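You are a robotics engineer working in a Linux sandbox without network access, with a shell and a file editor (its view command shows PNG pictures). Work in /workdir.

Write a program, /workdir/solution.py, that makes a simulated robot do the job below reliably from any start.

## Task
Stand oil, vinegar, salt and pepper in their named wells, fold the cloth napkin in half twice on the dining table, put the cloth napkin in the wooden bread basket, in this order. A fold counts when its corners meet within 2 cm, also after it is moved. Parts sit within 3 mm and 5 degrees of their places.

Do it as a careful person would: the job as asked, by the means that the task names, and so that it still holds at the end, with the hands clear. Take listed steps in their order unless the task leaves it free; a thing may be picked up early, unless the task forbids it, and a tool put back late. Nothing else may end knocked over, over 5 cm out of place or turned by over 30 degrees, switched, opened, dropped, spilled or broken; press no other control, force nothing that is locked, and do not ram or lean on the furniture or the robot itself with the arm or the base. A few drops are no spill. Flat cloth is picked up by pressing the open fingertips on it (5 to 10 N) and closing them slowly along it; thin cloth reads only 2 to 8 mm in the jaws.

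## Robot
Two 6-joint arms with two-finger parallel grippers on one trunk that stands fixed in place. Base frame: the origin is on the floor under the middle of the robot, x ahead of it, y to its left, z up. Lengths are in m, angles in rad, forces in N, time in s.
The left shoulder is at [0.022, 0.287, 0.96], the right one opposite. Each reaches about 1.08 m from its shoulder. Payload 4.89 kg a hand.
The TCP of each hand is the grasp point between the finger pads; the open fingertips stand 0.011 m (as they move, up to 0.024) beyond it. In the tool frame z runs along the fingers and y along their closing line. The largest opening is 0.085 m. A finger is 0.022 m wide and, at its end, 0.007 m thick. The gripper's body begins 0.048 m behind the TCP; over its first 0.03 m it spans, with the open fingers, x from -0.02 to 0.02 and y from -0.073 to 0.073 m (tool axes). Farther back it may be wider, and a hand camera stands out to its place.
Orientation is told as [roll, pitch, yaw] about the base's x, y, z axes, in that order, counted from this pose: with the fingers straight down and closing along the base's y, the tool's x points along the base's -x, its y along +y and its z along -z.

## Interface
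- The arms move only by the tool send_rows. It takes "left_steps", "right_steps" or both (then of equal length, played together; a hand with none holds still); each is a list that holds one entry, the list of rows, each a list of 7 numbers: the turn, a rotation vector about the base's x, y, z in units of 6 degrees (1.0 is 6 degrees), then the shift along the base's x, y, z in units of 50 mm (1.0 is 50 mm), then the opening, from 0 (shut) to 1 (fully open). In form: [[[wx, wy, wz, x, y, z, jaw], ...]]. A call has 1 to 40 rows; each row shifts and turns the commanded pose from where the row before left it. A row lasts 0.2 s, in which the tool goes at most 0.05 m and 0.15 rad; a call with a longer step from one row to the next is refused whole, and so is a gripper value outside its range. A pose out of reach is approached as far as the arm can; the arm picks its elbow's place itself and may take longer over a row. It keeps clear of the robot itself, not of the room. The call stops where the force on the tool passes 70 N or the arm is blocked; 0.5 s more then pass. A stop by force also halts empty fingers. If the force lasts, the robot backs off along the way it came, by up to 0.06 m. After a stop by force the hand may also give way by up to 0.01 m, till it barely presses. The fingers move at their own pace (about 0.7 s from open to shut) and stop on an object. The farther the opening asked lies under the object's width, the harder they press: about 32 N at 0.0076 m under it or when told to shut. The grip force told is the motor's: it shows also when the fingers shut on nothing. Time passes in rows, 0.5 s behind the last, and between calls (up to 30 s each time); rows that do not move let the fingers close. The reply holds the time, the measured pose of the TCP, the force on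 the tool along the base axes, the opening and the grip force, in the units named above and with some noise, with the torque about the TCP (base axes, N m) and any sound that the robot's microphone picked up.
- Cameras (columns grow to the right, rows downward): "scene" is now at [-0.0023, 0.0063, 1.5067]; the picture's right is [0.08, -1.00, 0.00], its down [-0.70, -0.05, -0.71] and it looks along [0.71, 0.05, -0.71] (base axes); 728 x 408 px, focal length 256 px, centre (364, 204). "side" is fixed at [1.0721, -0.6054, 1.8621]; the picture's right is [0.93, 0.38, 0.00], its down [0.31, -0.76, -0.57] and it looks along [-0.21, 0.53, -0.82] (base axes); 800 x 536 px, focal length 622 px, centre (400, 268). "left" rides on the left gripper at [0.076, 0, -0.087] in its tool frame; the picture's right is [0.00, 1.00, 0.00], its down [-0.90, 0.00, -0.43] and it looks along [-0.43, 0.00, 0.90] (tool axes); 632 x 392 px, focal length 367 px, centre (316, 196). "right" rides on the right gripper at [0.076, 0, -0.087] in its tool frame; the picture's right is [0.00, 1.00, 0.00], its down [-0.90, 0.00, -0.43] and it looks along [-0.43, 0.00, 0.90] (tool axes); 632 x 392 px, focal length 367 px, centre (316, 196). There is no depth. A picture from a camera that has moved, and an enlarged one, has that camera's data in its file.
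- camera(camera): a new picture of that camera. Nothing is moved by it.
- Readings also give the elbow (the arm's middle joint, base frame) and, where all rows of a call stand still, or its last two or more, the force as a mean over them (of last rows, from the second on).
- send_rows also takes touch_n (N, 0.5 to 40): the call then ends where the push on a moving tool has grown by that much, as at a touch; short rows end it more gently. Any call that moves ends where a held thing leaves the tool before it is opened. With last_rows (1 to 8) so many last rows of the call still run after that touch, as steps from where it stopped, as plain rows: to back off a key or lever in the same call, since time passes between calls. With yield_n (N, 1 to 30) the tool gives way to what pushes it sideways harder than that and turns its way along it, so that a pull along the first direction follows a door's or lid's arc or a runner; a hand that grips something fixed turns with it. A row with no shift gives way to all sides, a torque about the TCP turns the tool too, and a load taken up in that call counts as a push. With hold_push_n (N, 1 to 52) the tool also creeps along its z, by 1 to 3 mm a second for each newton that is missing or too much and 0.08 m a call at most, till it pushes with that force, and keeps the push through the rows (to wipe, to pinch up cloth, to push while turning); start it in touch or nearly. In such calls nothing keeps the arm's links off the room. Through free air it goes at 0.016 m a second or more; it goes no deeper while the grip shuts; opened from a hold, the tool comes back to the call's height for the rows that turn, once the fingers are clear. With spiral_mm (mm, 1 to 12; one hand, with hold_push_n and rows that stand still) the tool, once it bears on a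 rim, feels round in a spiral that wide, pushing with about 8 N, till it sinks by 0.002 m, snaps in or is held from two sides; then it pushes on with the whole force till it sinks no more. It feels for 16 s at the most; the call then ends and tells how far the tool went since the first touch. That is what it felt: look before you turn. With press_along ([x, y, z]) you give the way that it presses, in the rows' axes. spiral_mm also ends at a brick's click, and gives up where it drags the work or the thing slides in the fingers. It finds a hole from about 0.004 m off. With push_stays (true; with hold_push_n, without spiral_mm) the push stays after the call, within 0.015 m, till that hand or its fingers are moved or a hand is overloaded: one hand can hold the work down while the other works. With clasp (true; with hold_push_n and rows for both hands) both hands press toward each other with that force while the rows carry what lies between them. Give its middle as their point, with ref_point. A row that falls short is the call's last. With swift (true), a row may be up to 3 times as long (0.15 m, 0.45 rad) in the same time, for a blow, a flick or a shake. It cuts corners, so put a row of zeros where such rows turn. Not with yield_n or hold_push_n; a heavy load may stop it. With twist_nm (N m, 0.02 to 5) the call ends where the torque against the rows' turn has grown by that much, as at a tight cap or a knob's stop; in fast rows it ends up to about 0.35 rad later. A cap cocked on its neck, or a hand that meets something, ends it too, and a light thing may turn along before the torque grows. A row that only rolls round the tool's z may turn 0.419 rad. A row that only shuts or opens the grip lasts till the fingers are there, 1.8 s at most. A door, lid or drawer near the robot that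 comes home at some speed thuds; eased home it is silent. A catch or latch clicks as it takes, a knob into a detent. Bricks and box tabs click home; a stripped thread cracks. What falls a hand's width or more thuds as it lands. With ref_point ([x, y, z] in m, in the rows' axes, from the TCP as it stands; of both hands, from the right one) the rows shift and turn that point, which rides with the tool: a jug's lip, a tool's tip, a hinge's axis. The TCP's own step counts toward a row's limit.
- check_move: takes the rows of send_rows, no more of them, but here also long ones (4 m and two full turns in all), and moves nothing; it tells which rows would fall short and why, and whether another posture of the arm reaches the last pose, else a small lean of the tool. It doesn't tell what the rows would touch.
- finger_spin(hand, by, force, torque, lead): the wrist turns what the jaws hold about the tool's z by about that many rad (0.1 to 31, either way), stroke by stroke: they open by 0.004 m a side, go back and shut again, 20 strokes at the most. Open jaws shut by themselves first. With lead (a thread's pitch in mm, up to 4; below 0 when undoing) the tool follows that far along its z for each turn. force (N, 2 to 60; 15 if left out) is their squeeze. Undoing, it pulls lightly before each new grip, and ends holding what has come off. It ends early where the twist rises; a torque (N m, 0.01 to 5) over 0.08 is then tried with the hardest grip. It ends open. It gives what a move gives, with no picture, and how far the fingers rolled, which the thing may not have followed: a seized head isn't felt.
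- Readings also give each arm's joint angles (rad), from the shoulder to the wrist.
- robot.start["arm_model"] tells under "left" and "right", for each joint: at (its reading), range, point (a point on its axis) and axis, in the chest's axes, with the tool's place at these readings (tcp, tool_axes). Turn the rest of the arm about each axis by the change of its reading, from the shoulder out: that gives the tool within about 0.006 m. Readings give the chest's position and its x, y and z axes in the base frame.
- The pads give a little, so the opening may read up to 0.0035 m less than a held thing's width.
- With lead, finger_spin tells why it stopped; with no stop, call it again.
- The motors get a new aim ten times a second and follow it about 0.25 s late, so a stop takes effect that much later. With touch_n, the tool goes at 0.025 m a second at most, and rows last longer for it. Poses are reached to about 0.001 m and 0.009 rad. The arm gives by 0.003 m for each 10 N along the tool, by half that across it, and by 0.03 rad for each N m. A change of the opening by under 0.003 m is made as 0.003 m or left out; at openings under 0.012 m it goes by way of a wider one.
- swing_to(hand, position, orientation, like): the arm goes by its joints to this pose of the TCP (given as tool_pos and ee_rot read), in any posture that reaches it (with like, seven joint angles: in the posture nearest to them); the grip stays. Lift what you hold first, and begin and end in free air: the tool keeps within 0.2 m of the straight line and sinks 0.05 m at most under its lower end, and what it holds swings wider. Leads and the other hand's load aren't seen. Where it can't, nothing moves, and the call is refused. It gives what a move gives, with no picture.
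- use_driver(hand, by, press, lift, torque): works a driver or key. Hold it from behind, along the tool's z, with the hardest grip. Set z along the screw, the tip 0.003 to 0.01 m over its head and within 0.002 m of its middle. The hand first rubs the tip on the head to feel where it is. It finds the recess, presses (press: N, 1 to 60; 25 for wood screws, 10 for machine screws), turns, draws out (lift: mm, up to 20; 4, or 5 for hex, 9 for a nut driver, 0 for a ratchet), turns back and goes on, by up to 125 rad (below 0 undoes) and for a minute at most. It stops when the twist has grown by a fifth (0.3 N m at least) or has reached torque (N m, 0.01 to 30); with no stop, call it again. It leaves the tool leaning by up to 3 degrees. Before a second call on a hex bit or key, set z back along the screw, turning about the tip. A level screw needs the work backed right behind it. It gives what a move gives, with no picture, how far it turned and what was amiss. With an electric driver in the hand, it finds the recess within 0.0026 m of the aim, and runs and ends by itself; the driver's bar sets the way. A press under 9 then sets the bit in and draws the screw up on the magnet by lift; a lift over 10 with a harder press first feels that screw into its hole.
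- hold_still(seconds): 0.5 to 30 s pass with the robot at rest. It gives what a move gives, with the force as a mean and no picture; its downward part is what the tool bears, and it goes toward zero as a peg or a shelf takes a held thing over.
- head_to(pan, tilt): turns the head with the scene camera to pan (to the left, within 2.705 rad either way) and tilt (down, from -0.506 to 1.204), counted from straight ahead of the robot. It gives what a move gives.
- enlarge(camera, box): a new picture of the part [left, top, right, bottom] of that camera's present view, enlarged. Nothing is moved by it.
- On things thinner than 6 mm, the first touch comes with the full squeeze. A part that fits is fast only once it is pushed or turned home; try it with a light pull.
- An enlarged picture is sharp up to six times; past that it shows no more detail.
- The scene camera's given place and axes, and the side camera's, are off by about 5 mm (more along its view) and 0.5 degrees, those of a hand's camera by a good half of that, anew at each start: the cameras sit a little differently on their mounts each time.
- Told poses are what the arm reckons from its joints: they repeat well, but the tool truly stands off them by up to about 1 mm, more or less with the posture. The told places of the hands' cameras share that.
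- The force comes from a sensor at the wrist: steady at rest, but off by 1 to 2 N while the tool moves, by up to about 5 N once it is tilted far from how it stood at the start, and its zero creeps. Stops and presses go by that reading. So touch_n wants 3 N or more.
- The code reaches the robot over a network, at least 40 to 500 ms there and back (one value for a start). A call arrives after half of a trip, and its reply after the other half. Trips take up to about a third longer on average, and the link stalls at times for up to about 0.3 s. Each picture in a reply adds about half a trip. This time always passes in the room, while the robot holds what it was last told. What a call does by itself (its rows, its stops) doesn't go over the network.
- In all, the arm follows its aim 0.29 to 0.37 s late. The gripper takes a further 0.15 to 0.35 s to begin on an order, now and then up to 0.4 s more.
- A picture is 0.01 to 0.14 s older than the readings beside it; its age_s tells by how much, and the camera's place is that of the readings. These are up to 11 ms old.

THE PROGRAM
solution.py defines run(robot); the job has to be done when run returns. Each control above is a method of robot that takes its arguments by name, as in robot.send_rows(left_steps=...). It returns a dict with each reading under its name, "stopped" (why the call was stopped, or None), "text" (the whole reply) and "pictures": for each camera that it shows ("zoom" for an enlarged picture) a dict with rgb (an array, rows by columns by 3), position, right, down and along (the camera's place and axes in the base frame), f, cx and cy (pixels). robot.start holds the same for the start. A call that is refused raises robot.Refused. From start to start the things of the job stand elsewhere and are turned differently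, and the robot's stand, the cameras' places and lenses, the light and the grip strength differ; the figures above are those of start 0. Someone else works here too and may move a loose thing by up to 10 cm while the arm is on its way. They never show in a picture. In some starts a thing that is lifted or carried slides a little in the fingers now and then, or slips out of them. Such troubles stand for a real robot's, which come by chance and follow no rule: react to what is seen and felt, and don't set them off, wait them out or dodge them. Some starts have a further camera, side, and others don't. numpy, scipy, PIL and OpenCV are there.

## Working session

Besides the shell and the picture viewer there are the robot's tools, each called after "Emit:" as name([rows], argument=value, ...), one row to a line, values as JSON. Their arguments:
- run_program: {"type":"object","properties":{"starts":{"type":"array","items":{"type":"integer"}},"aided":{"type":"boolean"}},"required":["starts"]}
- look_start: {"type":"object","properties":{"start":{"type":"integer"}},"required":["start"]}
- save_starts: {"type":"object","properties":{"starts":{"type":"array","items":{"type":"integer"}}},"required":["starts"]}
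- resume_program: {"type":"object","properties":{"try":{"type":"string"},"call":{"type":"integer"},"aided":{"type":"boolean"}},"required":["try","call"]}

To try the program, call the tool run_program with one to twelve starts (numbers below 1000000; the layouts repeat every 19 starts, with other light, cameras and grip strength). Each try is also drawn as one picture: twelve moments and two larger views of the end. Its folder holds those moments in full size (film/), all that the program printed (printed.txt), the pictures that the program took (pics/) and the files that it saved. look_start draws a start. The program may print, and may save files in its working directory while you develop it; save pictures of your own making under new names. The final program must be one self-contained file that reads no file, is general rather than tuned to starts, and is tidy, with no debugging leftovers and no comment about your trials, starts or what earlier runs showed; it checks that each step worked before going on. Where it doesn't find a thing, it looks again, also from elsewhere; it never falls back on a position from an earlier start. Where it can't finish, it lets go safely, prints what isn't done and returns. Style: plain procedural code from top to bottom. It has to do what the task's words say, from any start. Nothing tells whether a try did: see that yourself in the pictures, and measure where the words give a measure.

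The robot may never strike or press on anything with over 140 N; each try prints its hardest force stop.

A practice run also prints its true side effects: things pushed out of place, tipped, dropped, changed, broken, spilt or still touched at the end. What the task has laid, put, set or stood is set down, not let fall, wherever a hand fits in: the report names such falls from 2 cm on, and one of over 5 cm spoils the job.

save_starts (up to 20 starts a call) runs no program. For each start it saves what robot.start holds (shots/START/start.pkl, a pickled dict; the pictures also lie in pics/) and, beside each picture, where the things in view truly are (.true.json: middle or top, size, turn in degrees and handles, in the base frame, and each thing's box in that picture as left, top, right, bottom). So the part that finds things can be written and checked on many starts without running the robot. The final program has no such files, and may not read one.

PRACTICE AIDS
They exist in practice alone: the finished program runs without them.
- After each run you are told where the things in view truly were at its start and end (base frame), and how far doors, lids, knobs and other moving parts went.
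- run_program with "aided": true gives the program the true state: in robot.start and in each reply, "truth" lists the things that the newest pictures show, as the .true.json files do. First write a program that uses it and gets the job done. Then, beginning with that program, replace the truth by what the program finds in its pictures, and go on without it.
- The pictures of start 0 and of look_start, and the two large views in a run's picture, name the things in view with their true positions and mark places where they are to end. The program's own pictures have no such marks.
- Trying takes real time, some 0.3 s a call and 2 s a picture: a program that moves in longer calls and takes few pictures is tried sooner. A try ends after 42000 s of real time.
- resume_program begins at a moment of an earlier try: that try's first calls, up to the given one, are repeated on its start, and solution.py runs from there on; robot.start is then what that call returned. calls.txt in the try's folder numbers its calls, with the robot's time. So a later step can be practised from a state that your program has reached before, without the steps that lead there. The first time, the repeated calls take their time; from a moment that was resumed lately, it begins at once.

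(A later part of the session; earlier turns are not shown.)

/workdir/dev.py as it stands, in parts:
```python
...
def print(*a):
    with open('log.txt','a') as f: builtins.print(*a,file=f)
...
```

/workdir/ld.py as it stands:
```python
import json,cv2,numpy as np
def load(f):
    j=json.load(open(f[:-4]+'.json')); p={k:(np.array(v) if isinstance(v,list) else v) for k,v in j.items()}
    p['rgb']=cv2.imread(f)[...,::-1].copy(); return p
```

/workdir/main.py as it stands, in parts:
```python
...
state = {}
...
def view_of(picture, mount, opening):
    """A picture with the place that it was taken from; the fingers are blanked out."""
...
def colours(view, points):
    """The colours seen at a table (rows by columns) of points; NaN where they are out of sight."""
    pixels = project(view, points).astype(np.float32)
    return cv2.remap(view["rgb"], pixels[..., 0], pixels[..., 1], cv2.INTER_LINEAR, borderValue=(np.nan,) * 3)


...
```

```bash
    return (rgb.max(-1) < 135) & (red < 1.4 * blue) & (blue <= 1.35 * red) & (abs(red - green) < 0.25 * green)


def well_centre(view, guess):
    """The middle of the well's mouth near the guess, or None."""
    centre, radius = guess, WELL_RADIUS
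    for span in (0.007, 0.002):
        edge, clear = radial_edges(view, np.tile(centre, (72, 1)), radius, span, rising=True)
        if clear.sum() < 40:
            return None
        fit = least_squares(lambda values: np.linalg.norm(edge[clear, :2] - values[:2], axis=1) - values[2],
                            [*centre[:2], radius], x_scale=0.001, loss="cauchy", f_scale=0.0003, gtol=None)
        centre, radius = at_height(fit.x, centre[2]), fit.x[2]
    return centre if (abs(fit.fun) < 0.0005).sum() > 52 and abs(radius - WELL_RADIUS) < 0.002 else None


def see_wells(view, around, half):
    """The empty wells in view, by the name on the label beside each."""
    pitch = 0.0015
    points = grid(around, half, pitch)
    light = cv2.GaussianBlur(np.log(colours(view, points).mean(-1) + 10), (0, 0), 0.8)

    def beside(offset):
        return np.roll(light, tuple(-np.round(offset[:2] / pitch).astype(int)), (0, 1))

    steps = [beside(spoke * (WELL_RADIUS + 0.0025)) - beside(spoke * (WELL_RADIUS - 0.003)) for spoke in ring(24)]
    mouths = [well_centre(view, point) for point in peaks(points, np.sort(np.nan_to_num(steps), 0)[4], 0.12)]
    out, along = np.meshgrid(WELL_TO_LABEL + np.linspace(-0.0055, 0.0055, 8), np.linspace(-0.023, 0.023, 30))
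    labels = ring(90)[:, None] * out.reshape(-1, 1) + np.cross(UP, ring(90))[:, None] * along.reshape(-1, 1)
    wells, best = {}, dict.fromkeys(BOTTLE_HEIGHT, 0.0)
    for mouth in mouths:
        if mouth is not None:
            rgb = colours(view, mouth + labels)
            lettering = rgb.min(-1) > 0.7 * rgb.max(-1)
            for name in BOTTLE_HEIGHT:
                tint = tinted(rgb, name)
                share = np.where(tint.mean(1) > 0.25, (tint | lettering).mean(1), 0).max()
                if share > max(best[name], 0.75):
                    wells[name], best[name] = mouth, share
    return wells


def fit_cap(views, guess):
    """The middle of a cap's top from its outline: the lower rim on the camera's side, the upper on the other.

    With a single view the height is taken from the guess. None if no cap is there."""
    top = np.array(guess)
    free = 3 if len(views) > 1 else 2
    for span in (0.005, 0.0025, 0.0015):
        outlines = []
        for view in views:
            near = ring(72) @ (eye(view)[0] - top) > 0
            edge, clear = radial_edges(view, top - UP * CAP_HEIGHT * near[:, None], CAP_RADIUS, span, rising=False)
            if clear.sum() < 24:
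                return None
            outlines.append((view, project(view, edge[clear]), CAP_HEIGHT * near[clear, None]))

        def misses(values):
            middle = np.r_[values, top[free:]]
            edge = np.concatenate([on_plane(view, pixels, middle[2] - drop) for view, pixels, drop in outlines])
            return np.linalg.norm(edge[:, :2] - middle[:2], axis=1) - CAP_RADIUS

        fit = least_squares(misses, top[:free], x_scale=0.001, loss="cauchy", f_scale=0.0003, gtol=None)
        top = np.r_[fit.x, top[free:]]
    return top if (abs(fit.fun) < 0.0007).sum() > 30 * len(views) else None


def bottle_likeness(view, name, tops):
    """For each of the points, how much it looks like the top of a white cap on the named bottle's shoulder."""
    toward = bearing(eye(view)[0] - tops)[:, None]
    cap = colours(view, tops[:, None] + ring(8) * 0.007)
    shoulder = colours(view, tops[:, None] + heading(toward + np.linspace(-1.7, 1.7, 12)) * 0.0155 - UP * 0.019)
    contrast = np.nan_to_num(cap.min(-1)).min(1) - np.nan_to_num(shoulder.min(-1), nan=255).mean(1)
    return np.clip(contrast / 150, 0, None) * tinted(shoulder, name).mean(1)


def see_bottle(view, name, around, half):
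    """The top of the named bottle, taken to be at the height of the point that it is sought around, or None."""
    points = grid(around, half, 0.0025)
    likeness = bottle_likeness(view, name, points.reshape(-1, 3)).reshape(points.shape[:2])
    for guess in peaks(points, likeness, 0.15):
        top = fit_cap([view], guess)
        if top is not None and bottle_likeness(view, name, top[None])[0] > 0.15:
            return top
    return None


def crossing(views, points):
    """Where the lines of sight to these points, one in each view, come closest."""
    rays = [unit(point - eye(view)[0]) for view, point in zip(views, points)]
    across = [np.eye(3) - np.outer(ray, ray) for ray in rays]
    return np.linalg.solve(sum(across), sum(matrix @ point for matrix, point in zip(across, points)))


# ---------------------------------------------------------------- seeing the napkin and the basket

def blueness(rgb):
    return (rgb[..., 2] - rgb[..., 0]) / (rgb[..., 2] + rgb[..., 0] + 20)


def cloth_outline(view, around, half):
    """The outline of the largest compact blue patch, and whether all of it is in sight; None if there is none."""
    points = grid(around, half, 0.001)
    blue = blueness(cv2.GaussianBlur(colours(view, points), (0, 0), 1))
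    mask = cv2.morphologyEx((blue > 0.16).astype(np.uint8), cv2.MORPH_OPEN, np.ones((3, 3), np.uint8))
    patches = [patch for patch in cv2.findContours(mask, cv2.RETR_EXTERNAL, cv2.CHAIN_APPROX_NONE)[0]
               if cv2.contourArea(patch) > max(6000, 0.7 * np.prod(cv2.minAreaRect(patch)[1]))]
    if not patches:
        return None, False
    columns, rows = max(patches, key=cv2.contourArea)[:, 0].T
    hidden = cv2.dilate(np.isnan(blue).astype(np.uint8), np.ones((7, 7), np.uint8), borderValue=1)
    return points[rows, columns], not hidden[rows, columns].any()


def rectangle(outline):
    """The corners of the rectangle round an outline: near right, far right, far left, near left."""
    box = cv2.boxPoints(cv2.minAreaRect((outline[:, :2] * 1000).astype(np.float32))) / 1000
    box = np.c_[box, np.full(4, outline[0, 2])]
    return box[np.argsort(bearing(box - box.mean(0)))]


def cloth_corner(view, guess, outward):
    """The cloth's corner near the guess that points in the given direction, or None."""
    points = grid(guess, 0.035, 0.0005)
    blue = blueness(cv2.GaussianBlur(colours(view, points), (0, 0), 1))
    patches = cv2.findContours((blue > 0.16).astype(np.uint8), cv2.RETR_EXTERNAL, cv2.CHAIN_APPROX_NONE)[0]
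    if not patches:
        return None
    columns, rows = max(patches, key=cv2.contourArea)[:, 0].T
    outline = points[rows, columns]
    tip = outline[np.argmax(outline @ outward)]
    if abs(tip - guess).max() > 0.02 or np.isnan(colours(view, (tip + ring(12) * 0.008)[None])).any():
        return None
    edge = outline[abs(np.linalg.norm(outline - tip, axis=1) - 0.009) < 0.006] - tip
    normals, offsets = [], []
    for side in (edge[edge @ np.cross(UP, outward) > 0], edge[edge @ np.cross(UP, outward) < 0]):
        if len(side) < 10:
            return None
        normals.append(np.linalg.svd(side[:, :2] - side[:, :2].mean(0))[2][1])
        offsets.append(side[:, :2].mean(0) @ normals[-1])
    if abs(normals[0] @ normals[1]) > 0.6:
        return None
    return tip + np.r_[np.linalg.solve(normals, offsets), 0]


def see_basket(view, around, half):
    """The middle of the basket's floor and its yaw, from the square of its straw-coloured rim, or None."""
    def best_square(centre, reach, pitch, yaws):
        found = []
        for yaw in yaws:
            points = grid(centre, reach + BASKET_HALF + 0.01, pitch, yaw)
            rgb = colours(view, points)
            straw = np.clip(rgb[..., 1] - 0.7 * rgb[..., 2], 0, 130)
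            inner, outer = round((BASKET_HALF - 0.003) / pitch), round((BASKET_HALF + 0.004) / pitch)
            sides = []
            for axis in (0, 1):
                window = (int(0.17 / pitch) | 1, 1)[::1 - 2 * axis]
                for sign in (-1, 1):
                    step = np.roll(straw, sign * inner, axis) - np.roll(straw, sign * outer, axis)
                    sides.append(cv2.blur(np.clip(np.nan_to_num(step), -40, 40), window))
            score = np.sort(sides, 0)[:3].mean(0)[outer:-outer, outer:-outer]
            found.append((score.max(), points[outer:-outer, outer:-outer].reshape(-1, 3)[score.argmax()], yaw))
        return max(found, key=lambda entry: entry[0])

    rim = at_height(around, state["table"] + BASKET_HEIGHT - 0.003)
    _, rim, yaw = best_square(rim, half, 0.002, np.radians(np.arange(-45, 45, 3)))
    score, rim, yaw = best_square(rim, 0.006, 0.001, yaw + np.radians(np.arange(-3, 3.1, 0.5)))
    return (at_height(rim, state["table"] + BASKET_FLOOR), yaw) if score > 18 else None
E
cat > t_main.py <<'E'
from main import *
import main
from ld import load
import glob,pickle,time,warnings
warnings.simplefilter('error')
np.set_printoptions(precision=1,suppress=True,linewidth=200)
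M=pickle.load(open('my/mounts2.pkl','rb')); state['table']=0.75
N=list(BOTTLE_HEIGHT); B=np.array([(.925,-.285,.865),(.85,-.195,.865),(.925,-.195,.840),(.85,-.285,.840)])
for s in M:
    m,W=M[s]; fs=sorted(glob.glob(f'runs/010_start{s}/pics/*_right.png'))
    V=lambda i,w=0.085,m=m: view_of(load(fs[i]),m,w)
    t=time.time(); print('start',s)
    for i in range(1,5):
        w=see_wells(V(i),np.array([.8,-.25,.792]),0.25); print('  wells',i,[ (n[0],round(np.linalg.norm(w[n]-W[k])*1000,1)) if n in w else None for k,n in enumerate(N)],end='')
    print(' %.1fs'%(time.time()-t)); t=time.time()
    for i in (1,5,6):
        o=[see_bottle(V(i),n,at_height((.85,-.25),b[2]),0.2) for n,b in zip(N,B)]
        print('  bottles',i,[None if x is None else list(np.round((x-b)[:2]*1000,1).tolist()) for x,b in zip(o,B)],end='')
    print(' %.1fs'%(time.time()-t))
    print('  like',[np.round([bottle_likeness(V(i,w),n,b[None])[0] for i,w in((1,.085),(5,.085),(8+5*k,.064),(9+5*k,.04))],2).tolist() for k,(n,b) in enumerate(zip(N,B))])
E
python t_main.py
```

```text
start 6
  wells 1 [('o', np.float64(0.1)), ('v', np.float64(0.0)), ('s', np.float64(0.0)), ('p', np.float64(0.1))]  wells 2 [('o', np.float64(0.1)), ('v', np.float64(0.0)), ('s', np.float64(0.1)), ('p', np.float64(0.0))]  wells 3 [('o', np.float64(0.1)), ('v', np.float64(0.0)), ('s', np.float64(0.0)), ('p', np.float64(0.0))]  wells 4 [('o', np.float64(0.0)), ('v', np.float64(0.0)), ('s', np.float64(0.1)), ('p', np.float64(0.0))] 0.5s
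  bottles 1 [[-0.2, 0.5], [-0.6, 0.0], [-0.6, 0.3], [-0.2, 0.2]]  bottles 5 [[-0.3, 0.1], [-0.5, -0.4], [-0.7, -0.2], [-0.2, -0.2]]  bottles 6 [[-0.2, 0.3], [-0.5, -0.1], [-0.6, 0.2], [-0.2, 0.0]] 1.6s
  like [[1.0, 1.01, 0.9, 0.0], [0.95, 0.93, 0.78, 0.0], [0.88, 0.89, 0.95, 0.0], [1.06, 1.11, 0.98, 0.25]]
start 16
  wells 1 [('o', np.float64(0.1)), ('v', np.float64(0.1)), ('s', np.float64(0.1)), ('p', np.float64(0.2))]  wells 2 [('o', np.float64(0.2)), ('v', np.float64(0.1)), ('s', np.float64(0.2)), ('p', np.float64(0.1))]  wells 3 [('o', np.float64(0.0)), ('v', np.float64(0.1)), ('s', np.float64(0.0)), ('p', np.float64(0.0))]  wells 4 [('o', np.float64(0.1)), ('v', np.float64(0.1)), ('s', np.float64(0.1)), ('p', np.float64(0.1))] 0.4s
  bottles 1 [[-0.4, -0.6], [-0.5, -0.8], [-0.6, -0.9], [-0.5, -0.9]]  bottles 5 [[-0.2, -0.6], [-0.2, -1.0], [-0.5, -1.0], [-0.0, -0.8]]  bottles 6 [[0.1, -0.4], [0.0, -0.8], [-0.1, -0.6], [0.2, -0.6]] 1.6s
  like [[0.72, 0.84, 0.58, 0.0], [0.44, 0.81, 0.71, 0.0], [0.45, 0.52, 0.67, 0.1], [0.76, 1.03, 0.74, 0.11]]
start 20
  wells 1 [('o', np.float64(0.1)), ('v', np.float64(0.2)), ('s', np.float64(0.1)), ('p', np.float64(0.1))]  wells 2 [('o', np.float64(0.3)), ('v', np.float64(0.2)), ('s', np.float64(0.4)), ('p', np.float64(0.3))]  wells 3 [('o', np.float64(0.2)), ('v', np.float64(0.1)), ('s', np.float64(0.2)), ('p', np.float64(0.2))]  wells 4 [('o', np.float64(0.2)), ('v', np.float64(0.1)), ('s', np.float64(0.1)), ('p', np.float64(0.2))] 0.5s
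  bottles 1 [[0.4, -1.3], [1.1, -0.7], [1.3, -1.3], [0.1, -0.6]]  bottles 5 [[-0.1, -0.3], [0.4, 0.6], [0.7, 0.0], [-0.4, 0.4]]  bottles 6 [[0.1, -0.8], [0.7, 0.3], [0.9, -0.4], [-0.2, -0.1]] 1.7s
  like [[0.9, 0.98, 0.83, 0.0], [0.95, 0.99, 0.81, 0.0], [0.93, 0.78, 0.84, 0.1], [0.93, 1.25, 0.74, 0.32]]
start 21
  wells 1 [('o', np.float64(0.0)), ('v', np.float64(0.0)), ('s', np.float64(0.0)), ('p', np.float64(0.1))]  wells 2 [('o', np.float64(0.1)), ('v', np.float64(0.1)), ('s', np.float64(0.1)), ('p', np.float64(0.1))]  wells 3 [('o', np.float64(0.1)), ('v', np.float64(0.1)), ('s', np.float64(0.1)), ('p', np.float64(0.0))]  wells 4 [('o', np.float64(0.0)), ('v', np.float64(0.1)), ('s', np.float64(0.1)), ('p', np.float64(0.1))] 0.5s
  bottles 1 [[0.4, 0.2], [0.6, 0.4], [0.6, 0.2], [0.3, 0.4]]  bottles 5 [[0.5, 0.6], [0.6, 0.9], [0.6, 0.9], [0.2, 0.8]]  bottles 6 [[0.0, 0.4], [0.3, 0.6], [0.2, 0.4], [0.1, 0.5]] 1.7s
  like [[0.84, 1.18, 0.94, 0.0], [0.98, 1.07, 0.87, 0.0], [0.84, 0.84, 0.88, 0.02], [1.01, 1.3, 0.99, 0.02]]
start 22
  wells 1 [('o', np.float64(0.0)), ('v', np.float64(0.1)), ('s', np.float64(0.0)), ('p', np.float64(0.0))]  wells 2 [('o', np.float64(0.0)), ('v', np.float64(0.0)), ('s', np.float64(0.0)), ('p', np.float64(0.1))]  wells 3 [('o', np.float64(0.0)), ('v', np.float64(0.0)), ('s', np.float64(0.0)), ('p', np.float64(0.1))]  wells 4 [('o', np.float64(0.0)), ('v', np.float64(0.1)), ('s', np.float64(0.0)), ('p', np.float64(0.0))] 0.5s
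  bottles 1 [[0.7, -0.4], [0.8, -0.4], [0.7, -0.4], [0.7, -0.3]]  bottles 5 [[0.6, 0.1], [0.7, 0.1], [0.6, 0.0], [0.5, 0.2]]  bottles 6 [[0.5, -0.3], [0.6, -0.2], [0.6, -0.4], [0.5, -0.2]] 1.6s
  like [[0.79, 1.03, 0.92, 0.0], [0.94, 0.88, 0.77, 0.0], [0.91, 0.92, 0.95, 0.3], [0.97, 1.14, 0.92, 0.24]]
start 23
  wells 1 [('o', np.float64(0.1)), None, ('s', np.float64(0.1)), ('p', np.float64(0.1))]  wells 2 [('o', np.float64(0.0)), None, ('s', np.float64(0.0)), ('p', np.float64(0.1))]  wells 3 [('o', np.float64(0.1)), ('v', np.float64(0.0)), ('s', np.float64(0.1)), ('p', np.float64(0.0))]  wells 4 [('o', np.float64(0.0)), None, ('s', np.float64(0.0)), ('p', np.float64(0.0))] 0.5s
  bottles 1 [[0.6, -0.2], [0.2, -0.2], [0.3, -0.1], [0.3, -0.3]]  bottles 5 [[0.3, -0.5], [-0.1, -0.4], [0.1, -0.3], [-0.0, -0.5]]  bottles 6 [[0.3, -0.3], [0.0, -0.0], [0.3, 0.0], [0.1, -0.4]] 1.6s
  like [[1.06, 1.08, 0.97, 0.0], [0.96, 0.99, 0.69, 0.0], [0.71, 0.7, 0.96, 0.0], [1.04, 0.78, 1.05, 0.0]]
start 24
  wells 1 [('o', np.float64(0.0)), None, ('s', np.float64(0.0)), ('p', np.float64(0.0))]  wells 2 [('o', np.float64(0.0)), None, ('s', np.float64(0.1)), ('p', np.float64(0.0))]  wells 3 [('o', np.float64(0.1)), ('v', np.float64(0.1)), ('s', np.float64(0.0)), ('p', np.float64(0.0))]  wells 4 [('o', np.float64(0.1)), None, ('s', np.float64(0.1)), ('p', np.float64(0.1))] 0.5s
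  bottles 1 [[0.5, 1.1], [0.1, 1.1], [0.2, 1.1], [0.1, 1.1]]  bottles 5 [[0.3, 1.1], [-0.1, 1.0], [0.1, 1.0], [0.1, 1.0]]  bottles 6 [[-0.1, 0.7], [-0.2, 0.7], [-0.1, 0.8], [-0.2, 0.6]] 1.6s
  like [[0.77, 0.97, 0.62, 0.0], [0.73, 1.02, 0.8, 0.0], [0.65, 0.61, 0.7, 0.06], [0.89, 0.87, 0.83, 0.12]]
start 25
  wells 1 [('o', np.float64(0.0)), ('v', np.float64(0.1)), ('s', np.float64(0.0)), ('p', np.float64(0.1))]  wells 2 [('o', np.float64(0.0)), ('v', np.float64(0.0)), ('s', np.float64(0.1)), ('p', np.float64(0.1))]  wells 3 [('o', np.float64(0.0)), ('v', np.float64(0.1)), ('s', np.float64(0.1)), ('p', np.float64(0.1))]  wells 4 [('o', np.float64(0.0)), ('v', np.float64(0.1)), ('s', np.float64(0.0)), ('p', np.float64(0.1))] 0.4s
  bottles 1 [[-0.2, -0.5], [-0.8, -0.4], [-0.6, -0.3], [-0.7, -0.4]]  bottles 5 [[-0.5, -0.4], [-0.6, -0.7], [-0.6, -0.5], [-0.7, -0.5]]  bottles 6 [[-0.7, -0.5], [-0.7, -0.4], [-0.7, -0.4], [-0.6, -0.6]] 1.6s
  like [[0.86, 1.11, 0.85, 0.0], [0.79, 0.88, 0.96, 0.0], [0.83, 0.91, 0.89, 0.16], [0.91, 1.23, 1.02, 0.19]]
start 26
  wells 1 [('o', np.float64(0.1)), ('v', np.float64(0.0)), ('s', np.float64(0.1)), ('p', np.float64(0.1))]  wells 2 [('o', np.float64(0.2)), ('v', np.float64(0.1)), ('s', np.float64(0.2)), ('p', np.float64(0.1))]  wells 3 [('o', np.float64(0.1)), ('v', np.float64(0.1)), ('s', np.float64(0.0)), ('p', np.float64(0.0))]  wells 4 [('o', np.float64(0.0)), ('v', np.float64(0.1)), ('s', np.float64(0.1)), ('p', np.float64(0.1))] 0.5s
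  bottles 1 [[-0.4, 1.7], [-0.7, 0.9], [-1.0, 1.4], [-0.2, 1.3]]  bottles 5 [[-0.0, 1.1], [-0.2, 0.3], [-0.6, 0.7], [0.1, 0.7]]  bottles 6 [[-0.2, 1.1], [-0.4, 0.4], [-0.5, 0.7], [0.1, 0.8]] 1.6s
  like [[0.84, 1.1, 0.86, 0.0], [0.77, 1.0, 0.95, 0.0], [0.84, 1.02, 0.88, 0.0], [0.95, 1.2, 0.99, 0.0]]
start 44
  wells 1 [('o', np.float64(0.0)), ('v', np.float64(0.1)), ('s', np.float64(0.1)), ('p', np.float64(0.1))]  wells 2 [('o', np.float64(0.2)), ('v', np.float64(0.2)), ('s', np.float64(0.2)), ('p', np.float64(0.1))]  wells 3 [('o', np.float64(0.1)), ('v', np.float64(0.1)), ('s', np.float64(0.1)), ('p', np.float64(0.0))]  wells 4 [('o', np.float64(0.1)), ('v', np.float64(0.1)), ('s', np.float64(0.1)), ('p', np.float64(0.1))] 0.5s
  bottles 1 [[-0.5, 1.1], [-0.6, 0.6], [-0.7, 0.8], [-0.4, 0.9]]  bottles 5 [[-0.2, 0.8], [-0.3, 0.4], [-0.5, 0.6], [-0.1, 0.6]]  bottles 6 [[-0.0, 0.9], [-0.0, 0.4], [-0.2, 0.6], [0.2, 0.7]] 1.5s
  like [[1.0, 1.25, 1.08, 0.0], [0.96, 1.28, 1.02, 0.0], [0.88, 1.12, 1.13, 0.24], [1.2, 1.33, 1.13, 0.24]]Exception ignored in: <_io.FileIO name='my/mounts2.pkl' mode='rb' closefd=True>
Traceback (most recent call last):
  File "/workdir/t_main.py", line 7, in <module>
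    M=pickle.load(open('my/mounts2.pkl','rb')); state['table']=0.75
ResourceWarning: unclosed file <_io.BufferedReader name='my/mounts2.pkl'>
Exception ignored in: <_io.FileIO name='runs/010_start6/pics/002_right.json' mode='rb' closefd=True>
Traceback (most recent call last):
  File "/workdir/ld.py", line 3, in load
    j=json.load(open(f[:-4]+'.json')); p={k:(np.array(v) if isinstance(v,list) else v) for k,v in j.items()}
ResourceWarning: unclosed file <_io.TextIOWrapper name='runs/010_start6/pics/002_right.json' mode='r' encoding='UTF-8'>
Exception ignored in: <_io.FileIO name='runs/010_start6/pics/006_right.json' mode='rb' closefd=True>
Traceback (most recent call last):
  File "/workdir/ld.py", line 3, in load
    j=json.load(open(f[:-4]+'.json')); p={k:(np.array(v) if isinstance(v,list) else v) for k,v in j.items()}
ResourceWarning: unclosed file <_io.TextIOWrapper name='runs/010_start6/pics/006_right.json' mode='r' encoding='UTF-8'>
Exception ignored in: <_io.FileIO name='runs/010_start6/pics/008_right.json' mode='rb' closefd=True>
Traceback (most recent call last):
  File "/workdir/ld.py", line 3, in load
    j=json.load(open(f[:-4]+'.json')); p={k:(np.array(v) if isinstance(v,list) else v) for k,v in j.items()}
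ResourceWarning: unclosed file <_io.TextIOWrapper name='runs/010_start6/pics/008_right.json' mode='r' encoding='UTF-8'>
Exception ignored in: <_io.FileIO name='runs/010_start6/pics/011_right.json' mode='rb' closefd=True>
Traceback (most recent call last):
  File "/workdir/ld.py", line 3, in load
    j=json.load(open(f[:-4]+'.json')); p={k:(np.array(v) if isinstance(v,list) else v) for k,v in j.items()}
ResourceWarning: unclosed file <_io.TextIOWrapper name='runs/010_start6/pics/011_right.json' mode='r' encoding='UTF-8'>
Exception ignored in: <_io.FileIO name='runs/010_start6/pics/002_right.json' mode='rb' closefd=True>
Traceback (most recent call last):
  File "/workdir/ld.py", line 3, in load
    j=json.load(open(f[:-4]+'.json')); p={k:(np.array(v) if isinstance(v,list) else v) for k,v in j.items()}
ResourceWarning: unclosed file <_io.TextIOWrapper name='runs/010_start6/pics/002_right.json' mode='r' encoding='UTF-8'>
Exception ignored in: <_io.FileIO name='runs/010_start6/pics/002_right.json' mode='rb' closefd=True>
Traceback (most recent call last):
  File "/workdir/ld.py", line 3, in load
    j=json.load(open(f[:-4]+'.json')); p={k:(np.array(v) if isinstance(v,list) else v) for k,v in j.items()}
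ResourceWarning: unclosed file <_io.TextIOWrapper name='runs/010_start6/pics/002_right.json' mode='r' encoding='UTF-8'>
Exception ignored in: <_io.FileIO name='runs/010_start6/pics/002_right.json' mode='rb' closefd=True>
Traceback (most recent call last):
  File "/workdir/ld.py", line 3, in load
    j=json.load(open(f[:-4]+'.json')); p={k:(np.array(v) if isinstance(v,list) else v) for k,v in j.items()}
ResourceWarning: unclosed file <_io.TextIOWrapper name='runs/010_start6/pics/002_right.json' mode='r' encoding='UTF-8'>
Exception ignored in: <_io.FileIO name='runs/010_start6/pics/002_right.json' mode='rb' closefd=True>
Traceback (most recent call last):
  File "/workdir/ld.py", line 3, in load
    j=json.load(open(f[:-4]+'.json')); p={k:(np.array(v) if isinstance(v,list) else v) for k,v in j.items()}
ResourceWarning: unclosed file <_io.TextIOWrapper name='runs/010_start6/pics/002_right.json' mode='r' encoding='UTF-8'>
Exception ignored in: <_io.FileIO name='runs/010_start6/pics/013_right.json' mode='rb' closefd=True>
Traceback (most recent call last):
  File "/workdir/ld.py", line 3, in load
    j=json.load(open(f[:-4]+'.json')); p={k:(np.array(v) if isinstance(v,list) else v) for k,v in j.items()}
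ResourceWarning: unclosed file <_io.TextIOWrapper name='runs/010_start6/pics/013_right.json' mode='r' encoding='UTF-8'>
Exception ignored in: <_io.FileIO name='runs/010_start6/pics/013_right.json' mode='rb' closefd=True>
Traceback (most recent call last):
  File "/workdir/ld.py", line 3, in load
    j=json.load(open(f[:-4]+'.json')); p={k:(np.array(v) if isinstance(v,list) else v) for k,v in j.items()}
ResourceWarning: unclosed file <_io.TextIOWrapper name='runs/010_start6/pics/013_right.json' mode='r' encoding='UTF-8'>
Exception ignored in: <_io.FileIO name='runs/010_start6/pics/013_right.json' mode='rb' closefd=True>
Traceback (most recent call last):
  File "/workdir/ld.py", line 3, in load
    j=json.load(open(f[:-4]+'.json')); p={k:(np.array(v) if isinstance(v,list) else v) for k,v in j.items()}
ResourceWarning: unclosed file <_io.TextIOWrapper name='runs/010_start6/pics/013_right.json' mode='r' encoding='UTF-8'>
Exception ignored in: <_io.FileIO name='runs/010_start6/pics/013_right.json' mode='rb' closefd=True>
Traceback (most recent call last):
  File "/workdir/ld.py", line 3, in load
    j=json.load(open(f[:-4]+'.json')); p={k:(np.array(v) if isinstance(v,list) else v) for k,v in j.items()}
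ResourceWarning: unclosed file <_io.TextIOWrapper name='runs/010_start6/pics/013_right.json' mode='r' encoding='UTF-8'>
Exception ignored in: <_io.FileIO name='runs/010_start6/pics/016_right.json' mode='rb' closefd=True>
Traceback (most recent call last):
  File "/workdir/ld.py", line 3, in load
    j=json.load(open(f[:-4]+'.json')); p={k:(np.array(v) if isinstance(v,list) else v) for k,v in j.items()}
ResourceWarning: unclosed file <_io.TextIOWrapper name='runs/010_start6/pics/016_right.json' mode='r' encoding='UTF-8'>
Exception ignored in: <_io.FileIO name='runs/010_start6/pics/016_right.json' mode='rb' closefd=True>
Traceback (most recent call last):
  File "/workdir/ld.py", line 3, in load
    j=json.load(open(f[:-4]+'.json')); p={k:(np.array(v) if isinstance(v,list) else v) for k,v in j.items()}
ResourceWarning: unclosed file <_io.TextIOWrapper name='runs/010_start6/pics/016_right.json' mode='r' encoding='UTF-8'>
Exception ignored in: <_io.FileIO name='runs/010_start6/pics/016_right.json' mode='rb' closefd=True>
Traceback (most recent call last):
  File "/workdir/ld.py", line 3, in load
    j=json.load(open(f[:-4]+'.json')); p={k:(np.array(v) if isinstance(v,list) else v) for k,v in j.items()}
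ResourceWarning: unclosed file <_io.TextIOWrapper name='runs/010_start6/pics/016_right.json' mode='r' encoding='UTF-8'>
Exception ignored in: <_io.FileIO name='runs/010_start6/pics/016_right.json' mode='rb' closefd=True>
Traceback (most recent call last):
  File "/workdir/ld.py", line 3, in load
    j=json.load(open(f[:-4]+'.json')); p={k:(np.array(v) if isinstance(v,list) else v) for k,v in j.items()}
ResourceWarning: unclosed file <_io.TextIOWrapper name='runs/010_start6/pics/016_right.json' mode='r' encoding='UTF-8'>
Exception ignored in: <_io.FileIO name='runs/010_start6/pics/002_right.json' mode='rb' closefd=True>
Traceback (most recent call last):
  File "/workdir/ld.py", line 3, in load
    j=json.load(open(f[:-4]+'.json')); p={k:(np.array(v) if isinstance(v,list) else v) for k,v in j.items()}
ResourceWarning: unclosed file <_io.TextIOWrapper name='runs/010_start6/pics/002_right.json' mode='r' encoding='UTF-8'>
Exception ignored in: <_io.FileIO name='runs/010_start6/pics/013_right.json' mode='rb' closefd=True>
Traceback (most recent call last):
  File "/workdir/ld.py", line 3, in load
    j=json.load(open(f[:-4]+'.json')); p={k:(np.array(v) if isinstance(v,list) else v) for k,v in j.items()}
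ResourceWarning: unclosed file <_io.TextIOWrapper name='runs/010_start6/pics/013_right.json' mode='r' encoding='UTF-8'>
Exception ignored in: <_io.FileIO name='runs/010_start6/pics/019_right.json' mode='rb' closefd=True>
Traceback (most recent call last):
  File "/workdir/ld.py", line 3, in load
    j=json.load(open(f[:-4]+'.json')); p={k:(np.array(v) if isinstance(v,list) else v) for k,v in j.items()}
ResourceWarning: unclosed file <_io.TextIOWrapper name='runs/010_start6/pics/019_right.json' mode='r' encoding='UTF-8'>
Exception ignored in: <_io.FileIO name='runs/010_start6/pics/024_right.json' mode='rb' closefd=True>
Traceback (most recent call last):
  File "/workdir/ld.py", line 3, in load
    j=json.load(open(f[:-4]+'.json')); p={k:(np.array(v) if isinstance(v,list) else v) for k,v in j.items()}
ResourceWarning: unclosed file <_io.TextIOWrapper name='runs/010_start6/pics/024_right.json' mode='r' encoding='UTF-8'>
Exception ignored in: <_io.FileIO name='runs/010_start6/pics/002_right.json' mode='rb' closefd=True>
Traceback (most recent call last):
  File "/workdir/ld.py", line 3, in load
    j=json.load(open(f[:-4]+'.json')); p={k:(np.array(v) if isinstance(v,list) else v) for k,v in j.items()}
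ResourceWarning: unclosed file <_io.TextIOWrapper name='runs/010_start6/pics/002_right.json' mode='r' encoding='UTF-8'>
Exception ignored in: <_io.FileIO name='runs/010_start6/pics/013_right.json' mode='rb' closefd=True>
Traceback (most recent call last):
  File "/workdir/ld.py", line 3, in load
    j=json.load(open(f[:-4]+'.json')); p={k:(np.array(v) if isinstance(v,list) else v) for k,v in j.items()}
ResourceWarning: unclosed file <_io.TextIOWrapper name='runs/010_start6/pics/013_right.json' mode='r' encoding='UTF-8'>
Exception ignored in: <_io.FileIO name='runs/010_start6/pics/041_right.json' mode='rb' closefd=True>
Traceback (most recent call last):
  File "/workdir/ld.py", line 3, in load
    j=json.load(open(f[:-4]+'.json')); p={k:(np.array(v) if isinstance(v,list) else v) for k,v in j.items()}
ResourceWarning: unclosed file <_io.TextIOWrapper name='runs/010_start6/pics/041_right.json' mode='r' encoding='UTF-8'>
Exception ignored in: <_io.FileIO name='runs/010_start6/pics/046_right.json' mode='rb' closefd=True>
Traceback (most recent call last):
  File "/workdir/ld.py", line 3, in load
    j=json.load(open(f[:-4]+'.json')); p={k:(np.array(v) if isinstance(v,list) else v) for k,v in j.items()}
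ResourceWarning: unclosed file <_io.TextIOWrapper name='runs/010_start6/pics/046_right.json' mode='r' encoding='UTF-8'>
Exception ignored in: <_io.FileIO name='runs/010_start6/pics/002_right.json' mode='rb' closefd=True>
Traceback (most recent call last):
  File "/workdir/ld.py", line 3, in load
    j=json.load(open(f[:-4]+'.json')); p={k:(np.array(v) if isinstance(v,list) else v) for k,v in j.items()}
ResourceWarning: unclosed file <_io.TextIOWrapper name='runs/010_start6/pics/002_right.json' mode='r' encoding='UTF-8'>
Exception ignored in: <_io.FileIO name='runs/010_start6/pics/013_right.json' mode='rb' closefd=True>
Traceback (most recent call last):
  File "/workdir/ld.py", line 3, in load
    j=json.load(open(f[:-4]+'.json')); p={k:(np.array(v) if isinstance(v,list) else v) for k,v in j.items()}
ResourceWarning: unclosed file <_io.TextIOWrapper name='runs/010_start6/pics/013_right.json' mode='r' encoding='UTF-8'>
Exception ignored in: <_io.FileIO name='runs/010_start6/pics/063_right.json' mode='rb' closefd=True>
Traceback (most recent call last):
  File "/workdir/ld.py", line 3, in load
    j=json.load(open(f[:-4]+'.json')); p={k:(np.array(v) if isinstance(v,list) else v) for k,v in j.items()}
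ResourceWarning: unclosed file <_io.TextIOWrapper name='runs/010_start6/pics/063_right.json' mode='r' encoding='UTF-8'>
Exception ignored in: <_io.FileIO name='runs/010_start6/pics/068_right.json' mode='rb' closefd=True>
< truncated lines 142-1467 >
...t):
  File "/workdir/ld.py", line 3, in load
    j=json.load(open(f[:-4]+'.json')); p={k:(np.array(v) if isinstance(v,list) else v) for k,v in j.items()}
ResourceWarning: unclosed file <_io.TextIOWrapper name='runs/010_start44/pics/002_right.json' mode='r' encoding='UTF-8'>
Exception ignored in: <_io.FileIO name='runs/010_start44/pics/002_right.json' mode='rb' closefd=True>
Traceback (most recent call last):
  File "/workdir/ld.py", line 3, in load
    j=json.load(open(f[:-4]+'.json')); p={k:(np.array(v) if isinstance(v,list) else v) for k,v in j.items()}
ResourceWarning: unclosed file <_io.TextIOWrapper name='runs/010_start44/pics/002_right.json' mode='r' encoding='UTF-8'>
Exception ignored in: <_io.FileIO name='runs/010_start44/pics/002_right.json' mode='rb' closefd=True>
Traceback (most recent call last):
  File "/workdir/ld.py", line 3, in load
    j=json.load(open(f[:-4]+'.json')); p={k:(np.array(v) if isinstance(v,list) else v) for k,v in j.items()}
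ResourceWarning: unclosed file <_io.TextIOWrapper name='runs/010_start44/pics/002_right.json' mode='r' encoding='UTF-8'>
Exception ignored in: <_io.FileIO name='runs/010_start44/pics/002_right.json' mode='rb' closefd=True>
Traceback (most recent call last):
  File "/workdir/ld.py", line 3, in load
    j=json.load(open(f[:-4]+'.json')); p={k:(np.array(v) if isinstance(v,list) else v) for k,v in j.items()}
ResourceWarning: unclosed file <_io.TextIOWrapper name='runs/010_start44/pics/002_right.json' mode='r' encoding='UTF-8'>
Exception ignored in: <_io.FileIO name='runs/010_start44/pics/013_right.json' mode='rb' closefd=True>
Traceback (most recent call last):
  File "/workdir/ld.py", line 3, in load
    j=json.load(open(f[:-4]+'.json')); p={k:(np.array(v) if isinstance(v,list) else v) for k,v in j.items()}
ResourceWarning: unclosed file <_io.TextIOWrapper name='runs/010_start44/pics/013_right.json' mode='r' encoding='UTF-8'>
Exception ignored in: <_io.FileIO name='runs/010_start44/pics/013_right.json' mode='rb' closefd=True>
Traceback (most recent call last):
  File "/workdir/ld.py", line 3, in load
    j=json.load(open(f[:-4]+'.json')); p={k:(np.array(v) if isinstance(v,list) else v) for k,v in j.items()}
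ResourceWarning: unclosed file <_io.TextIOWrapper name='runs/010_start44/pics/013_right.json' mode='r' encoding='UTF-8'>
Exception ignored in: <_io.FileIO name='runs/010_start44/pics/013_right.json' mode='rb' closefd=True>
Traceback (most recent call last):
  File "/workdir/ld.py", line 3, in load
    j=json.load(open(f[:-4]+'.json')); p={k:(np.array(v) if isinstance(v,list) else v) for k,v in j.items()}
ResourceWarning: unclosed file <_io.TextIOWrapper name='runs/010_start44/pics/013_right.json' mode='r' encoding='UTF-8'>
Exception ignored in: <_io.FileIO name='runs/010_start44/pics/013_right.json' mode='rb' closefd=True>
Traceback (most recent call last):
  File "/workdir/ld.py", line 3, in load
    j=json.load(open(f[:-4]+'.json')); p={k:(np.array(v) if isinstance(v,list) else v) for k,v in j.items()}
ResourceWarning: unclosed file <_io.TextIOWrapper name='runs/010_start44/pics/013_right.json' mode='r' encoding='UTF-8'>
Exception ignored in: <_io.FileIO name='runs/010_start44/pics/016_right.json' mode='rb' closefd=True>
Traceback (most recent call last):
  File "/workdir/ld.py", line 3, in load
    j=json.load(open(f[:-4]+'.json')); p={k:(np.array(v) if isinstance(v,list) else v) for k,v in j.items()}
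ResourceWarning: unclosed file <_io.TextIOWrapper name='runs/010_start44/pics/016_right.json' mode='r' encoding='UTF-8'>
Exception ignored in: <_io.FileIO name='runs/010_start44/pics/016_right.json' mode='rb' closefd=True>
Traceback (most recent call last):
  File "/workdir/ld.py", line 3, in load
    j=json.load(open(f[:-4]+'.json')); p={k:(np.array(v) if isinstance(v,list) else v) for k,v in j.items()}
ResourceWarning: unclosed file <_io.TextIOWrapper name='runs/010_start44/pics/016_right.json' mode='r' encoding='UTF-8'>
Exception ignored in: <_io.FileIO name='runs/010_start44/pics/016_right.json' mode='rb' closefd=True>
Traceback (most recent call last):
  File "/workdir/ld.py", line 3, in load
    j=json.load(open(f[:-4]+'.json')); p={k:(np.array(v) if isinstance(v,list) else v) for k,v in j.items()}
ResourceWarning: unclosed file <_io.TextIOWrapper name='runs/010_start44/pics/016_right.json' mode='r' encoding='UTF-8'>
Exception ignored in: <_io.FileIO name='runs/010_start44/pics/016_right.json' mode='rb' closefd=True>
Traceback (most recent call last):
  File "/workdir/ld.py", line 3, in load
    j=json.load(open(f[:-4]+'.json')); p={k:(np.array(v) if isinstance(v,list) else v) for k,v in j.items()}
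ResourceWarning: unclosed file <_io.TextIOWrapper name='runs/010_start44/pics/016_right.json' mode='r' encoding='UTF-8'>
Exception ignored in: <_io.FileIO name='runs/010_start44/pics/002_right.json' mode='rb' closefd=True>
Traceback (most recent call last):
  File "/workdir/ld.py", line 3, in load
    j=json.load(open(f[:-4]+'.json')); p={k:(np.array(v) if isinstance(v,list) else v) for k,v in j.items()}
ResourceWarning: unclosed file <_io.TextIOWrapper name='runs/010_start44/pics/002_right.json' mode='r' encoding='UTF-8'>
Exception ignored in: <_io.FileIO name='runs/010_start44/pics/013_right.json' mode='rb' closefd=True>
Traceback (most recent call last):
  File "/workdir/ld.py", line 3, in load
    j=json.load(open(f[:-4]+'.json')); p={k:(np.array(v) if isinstance(v,list) else v) for k,v in j.items()}
ResourceWarning: unclosed file <_io.TextIOWrapper name='runs/010_start44/pics/013_right.json' mode='r' encoding='UTF-8'>
Exception ignored in: <_io.FileIO name='runs/010_start44/pics/019_right.json' mode='rb' closefd=True>
Traceback (most recent call last):
  File "/workdir/ld.py", line 3, in load
    j=json.load(open(f[:-4]+'.json')); p={k:(np.array(v) if isinstance(v,list) else v) for k,v in j.items()}
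ResourceWarning: unclosed file <_io.TextIOWrapper name='runs/010_start44/pics/019_right.json' mode='r' encoding='UTF-8'>
Exception ignored in: <_io.FileIO name='runs/010_start44/pics/024_right.json' mode='rb' closefd=True>
Traceback (most recent call last):
  File "/workdir/ld.py", line 3, in load
    j=json.load(open(f[:-4]+'.json')); p={k:(np.array(v) if isinstance(v,list) else v) for k,v in j.items()}
ResourceWarning: unclosed file <_io.TextIOWrapper name='runs/010_start44/pics/024_right.json' mode='r' encoding='UTF-8'>
Exception ignored in: <_io.FileIO name='runs/010_start44/pics/002_right.json' mode='rb' closefd=True>
Traceback (most recent call last):
  File "/workdir/ld.py", line 3, in load
    j=json.load(open(f[:-4]+'.json')); p={k:(np.array(v) if isinstance(v,list) else v) for k,v in j.items()}
ResourceWarning: unclosed file <_io.TextIOWrapper name='runs/010_start44/pics/002_right.json' mode='r' encoding='UTF-8'>
Exception ignored in: <_io.FileIO name='runs/010_start44/pics/013_right.json' mode='rb' closefd=True>
Traceback (most recent call last):
  File "/workdir/ld.py", line 3, in load
    j=json.load(open(f[:-4]+'.json')); p={k:(np.array(v) if isinstance(v,list) else v) for k,v in j.items()}
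ResourceWarning: unclosed file <_io.TextIOWrapper name='runs/010_start44/pics/013_right.json' mode='r' encoding='UTF-8'>
Exception ignored in: <_io.FileIO name='runs/010_start44/pics/040_right.json' mode='rb' closefd=True>
Traceback (most recent call last):
  File "/workdir/ld.py", line 3, in load
    j=json.load(open(f[:-4]+'.json')); p={k:(np.array(v) if isinstance(v,list) else v) for k,v in j.items()}
ResourceWarning: unclosed file <_io.TextIOWrapper name='runs/010_start44/pics/040_right.json' mode='r' encoding='UTF-8'>
Exception ignored in: <_io.FileIO name='runs/010_start44/pics/045_right.json' mode='rb' closefd=True>
Traceback (most recent call last):
  File "/workdir/ld.py", line 3, in load
    j=json.load(open(f[:-4]+'.json')); p={k:(np.array(v) if isinstance(v,list) else v) for k,v in j.items()}
ResourceWarning: unclosed file <_io.TextIOWrapper name='runs/010_start44/pics/045_right.json' mode='r' encoding='UTF-8'>
Exception ignored in: <_io.FileIO name='runs/010_start44/pics/002_right.json' mode='rb' closefd=True>
Traceback (most recent call last):
  File "/workdir/ld.py", line 3, in load
    j=json.load(open(f[:-4]+'.json')); p={k:(np.array(v) if isinstance(v,list) else v) for k,v in j.items()}
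ResourceWarning: unclosed file <_io.TextIOWrapper name='runs/010_start44/pics/002_right.json' mode='r' encoding='UTF-8'>
Exception ignored in: <_io.FileIO name='runs/010_start44/pics/013_right.json' mode='rb' closefd=True>
Traceback (most recent call last):
  File "/workdir/ld.py", line 3, in load
    j=json.load(open(f[:-4]+'.json')); p={k:(np.array(v) if isinstance(v,list) else v) for k,v in j.items()}
ResourceWarning: unclosed file <_io.TextIOWrapper name='runs/010_start44/pics/013_right.json' mode='r' encoding='UTF-8'>
Exception ignored in: <_io.FileIO name='runs/010_start44/pics/061_right.json' mode='rb' closefd=True>
Traceback (most recent call last):
  File "/workdir/ld.py", line 3, in load
    j=json.load(open(f[:-4]+'.json')); p={k:(np.array(v) if isinstance(v,list) else v) for k,v in j.items()}
ResourceWarning: unclosed file <_io.TextIOWrapper name='runs/010_start44/pics/061_right.json' mode='r' encoding='UTF-8'>
Exception ignored in: <_io.FileIO name='runs/010_start44/pics/066_right.json' mode='rb' closefd=True>
Traceback (most recent call last):
  File "/workdir/ld.py", line 3, in load
    j=json.load(open(f[:-4]+'.json')); p={k:(np.array(v) if isinstance(v,list) else v) for k,v in j.items()}
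ResourceWarning: unclosed file <_io.TextIOWrapper name='runs/010_start44/pics/066_right.json' mode='r' encoding='UTF-8'>
Exception ignored in: <_io.FileIO name='runs/010_start44/pics/002_right.json' mode='rb' closefd=True>
Traceback (most recent call last):
  File "/workdir/ld.py", line 3, in load
    j=json.load(open(f[:-4]+'.json')); p={k:(np.array(v) if isinstance(v,list) else v) for k,v in j.items()}
ResourceWarning: unclosed file <_io.TextIOWrapper name='runs/010_start44/pics/002_right.json' mode='r' encoding='UTF-8'>
Exception ignored in: <_io.FileIO name='runs/010_start44/pics/013_right.json' mode='rb' closefd=True>
Traceback (most recent call last):
  File "/workdir/ld.py", line 3, in load
    j=json.load(open(f[:-4]+'.json')); p={k:(np.array(v) if isinstance(v,list) else v) for k,v in j.items()}
ResourceWarning: unclosed file <_io.TextIOWrapper name='runs/010_start44/pics/013_right.json' mode='r' encoding='UTF-8'>
Exception ignored in: <_io.FileIO name='runs/010_start44/pics/081_right.json' mode='rb' closefd=True>
Traceback (most recent call last):
  File "/workdir/ld.py", line 3, in load
    j=json.load(open(f[:-4]+'.json')); p={k:(np.array(v) if isinstance(v,list) else v) for k,v in j.items()}
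ResourceWarning: unclosed file <_io.TextIOWrapper name='runs/010_start44/pics/081_right.json' mode='r' encoding='UTF-8'>
Exception ignored in: <_io.FileIO name='runs/010_start44/pics/086_right.json' mode='rb' closefd=True>
Traceback (most recent call last):
  File "/workdir/ld.py", line 3, in load
    j=json.load(open(f[:-4]+'.json')); p={k:(np.array(v) if isinstance(v,list) else v) for k,v in j.items()}
ResourceWarning: unclosed file <_io.TextIOWrapper name='runs/010_start44/pics/086_right.json' mode='r' encoding='UTF-8'>
```

```bash
cd /workdir && cat > t_col.py <<'E'
from main import *
from ld import load
import glob,pickle
np.set_printoptions(precision=2,suppress=True,linewidth=250)
M=pickle.load(open('my/mounts2.pkl','rb')); state['table']=0.75
B=np.array([(.925,-.285,.865),(.85,-.195,.865),(.925,-.195,.840),(.85,-.285,.840)])
for s in M:
    m,W=M[s]; fs=sorted(glob.glob(f'runs/010_start{s}/pics/*_right.png'))
    for i in (1,4):
        p=load(fs[i]); v=view_of(p,m,0.085)
        fing=np.median(np.r_[p['rgb'][340:385,100:150].reshape(-1,3),p['rgb'][340:385,490:540].reshape(-1,3)],0)
        out=[]
        for w in W:
            P=w+np.stack(np.meshgrid(-0.032+np.linspace(-.005,.005,8),np.linspace(-.023,.023,40),[0]),-1).reshape(1,-1,3)
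            c=colours(v,P)[0]; o=np.argsort(c.min(-1)); out.append(c[o[:160]].mean(0).round().astype(int)); tx=c[o[-15:]].mean(0).round().astype(int)
        wood=np.median(colours(v,(W.mean(0)+np.linspace([0.0,-.008,0],[0.04,.008,0],30))[None])[0],0).round().astype(int)
        print(s,i,'fing',fing.astype(int),'text',tx,'wood',wood,'lab',*out)
E
python t_col.py 2>&1 | head -30
```

```text
6 1 fing [42 40 37] text [254 254 253] wood [136  97  67] lab [151 181  77] [182  93  86] [ 97 136 182] [92 86 78]
6 4 fing [35 32 30] text [255 255 255] wood [138 101  74] lab [149 180  78] [190 102  97] [ 96 140 189] [105 102  95]
16 1 fing [44 42 38] text [255 255 255] wood [143  97  63] lab [146 174  65] [161  65  58] [ 86 126 169] [57 50 41]
16 4 fing [29 26 23] text [247 247 241] wood [136  97  67] lab [140 166  67] [163  78  73] [ 85 124 163] [83 79 71]
20 1 fing [48 46 43] text [255 255 255] wood [143 100  69] lab [159 188  80] [184  91  85] [102 143 190] [92 85 77]
20 4 fing [32 28 26] text [254 253 250] wood [135  99  73] lab [147 175  76] [181  94  89] [ 88 129 175] [91 87 80]
21 1 fing [59 55 52] text [254 253 249] wood [131  90  62] lab [147 172  73] [175  83  78] [ 99 135 182] [82 73 67]
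21 4 fing [57 52 48] text [255 255 255] wood [149 104  76] lab [166 195  83] [204  99  96] [105 152 208] [105  99  93]
22 1 fing [32 33 32] text [250 253 253] wood [112  87  64] lab [126 167  75] [142  73  74] [ 82 132 189] [62 68 68]
22 4 fing [35 37 38] text [255 255 255] wood [127 103  80] lab [143 190  88] [170  94  97] [ 89 147 211] [81 89 89]
23 1 fing [30 23 18] text [251 247 239] wood [124  84  56] lab [137 158  63] [165  81  73] [ 91 122 158] [94 85 74]
23 4 fing [39 34 29] text [244 238 230] wood [123  87  63] lab [131 151  62] [168  87  80] [ 83 116 153] [94 87 78]
24 1 fing [42 37 33] text [249 246 240] wood [128  85  56] lab [137 157  60] [173  91  82] [101 133 172] [99 89 78]
24 4 fing [27 21 19] text [232 228 221] wood [120  83  59] lab [130 150  59] [165  88  80] [ 93 127 166] [103  94  85]
25 1 fing [55 52 51] text [231 231 234] wood [160 116  86] lab [170 200  95] [203 114 113] [118 157 216] [118 111 108]
25 4 fing [38 34 34] text [244 243 246] wood [166 125  99] lab [172 206  98] [213 126 127] [112 156 217] [130 126 125]
26 1 fing [38 39 38] text [219 223 222] wood [121  88  62] lab [124 156  65] [147  74  73] [ 80 120 168] [71 70 66]
26 4 fing [43 45 46] text [255 255 255] wood [147 114  89] lab [148 186  86] [187 109 110] [ 97 147 205] [107 109 108]
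44 1 fing [38 37 36] text [255 255 255] wood [133  94  66] lab [146 178  75] [160  68  66] [ 89 131 182] [61 58 53]
44 4 fing [38 35 34] text [255 255 255] wood [150 110  81] lab [163 199  86] [190  93  92] [101 152 212] [93 91 87]
```

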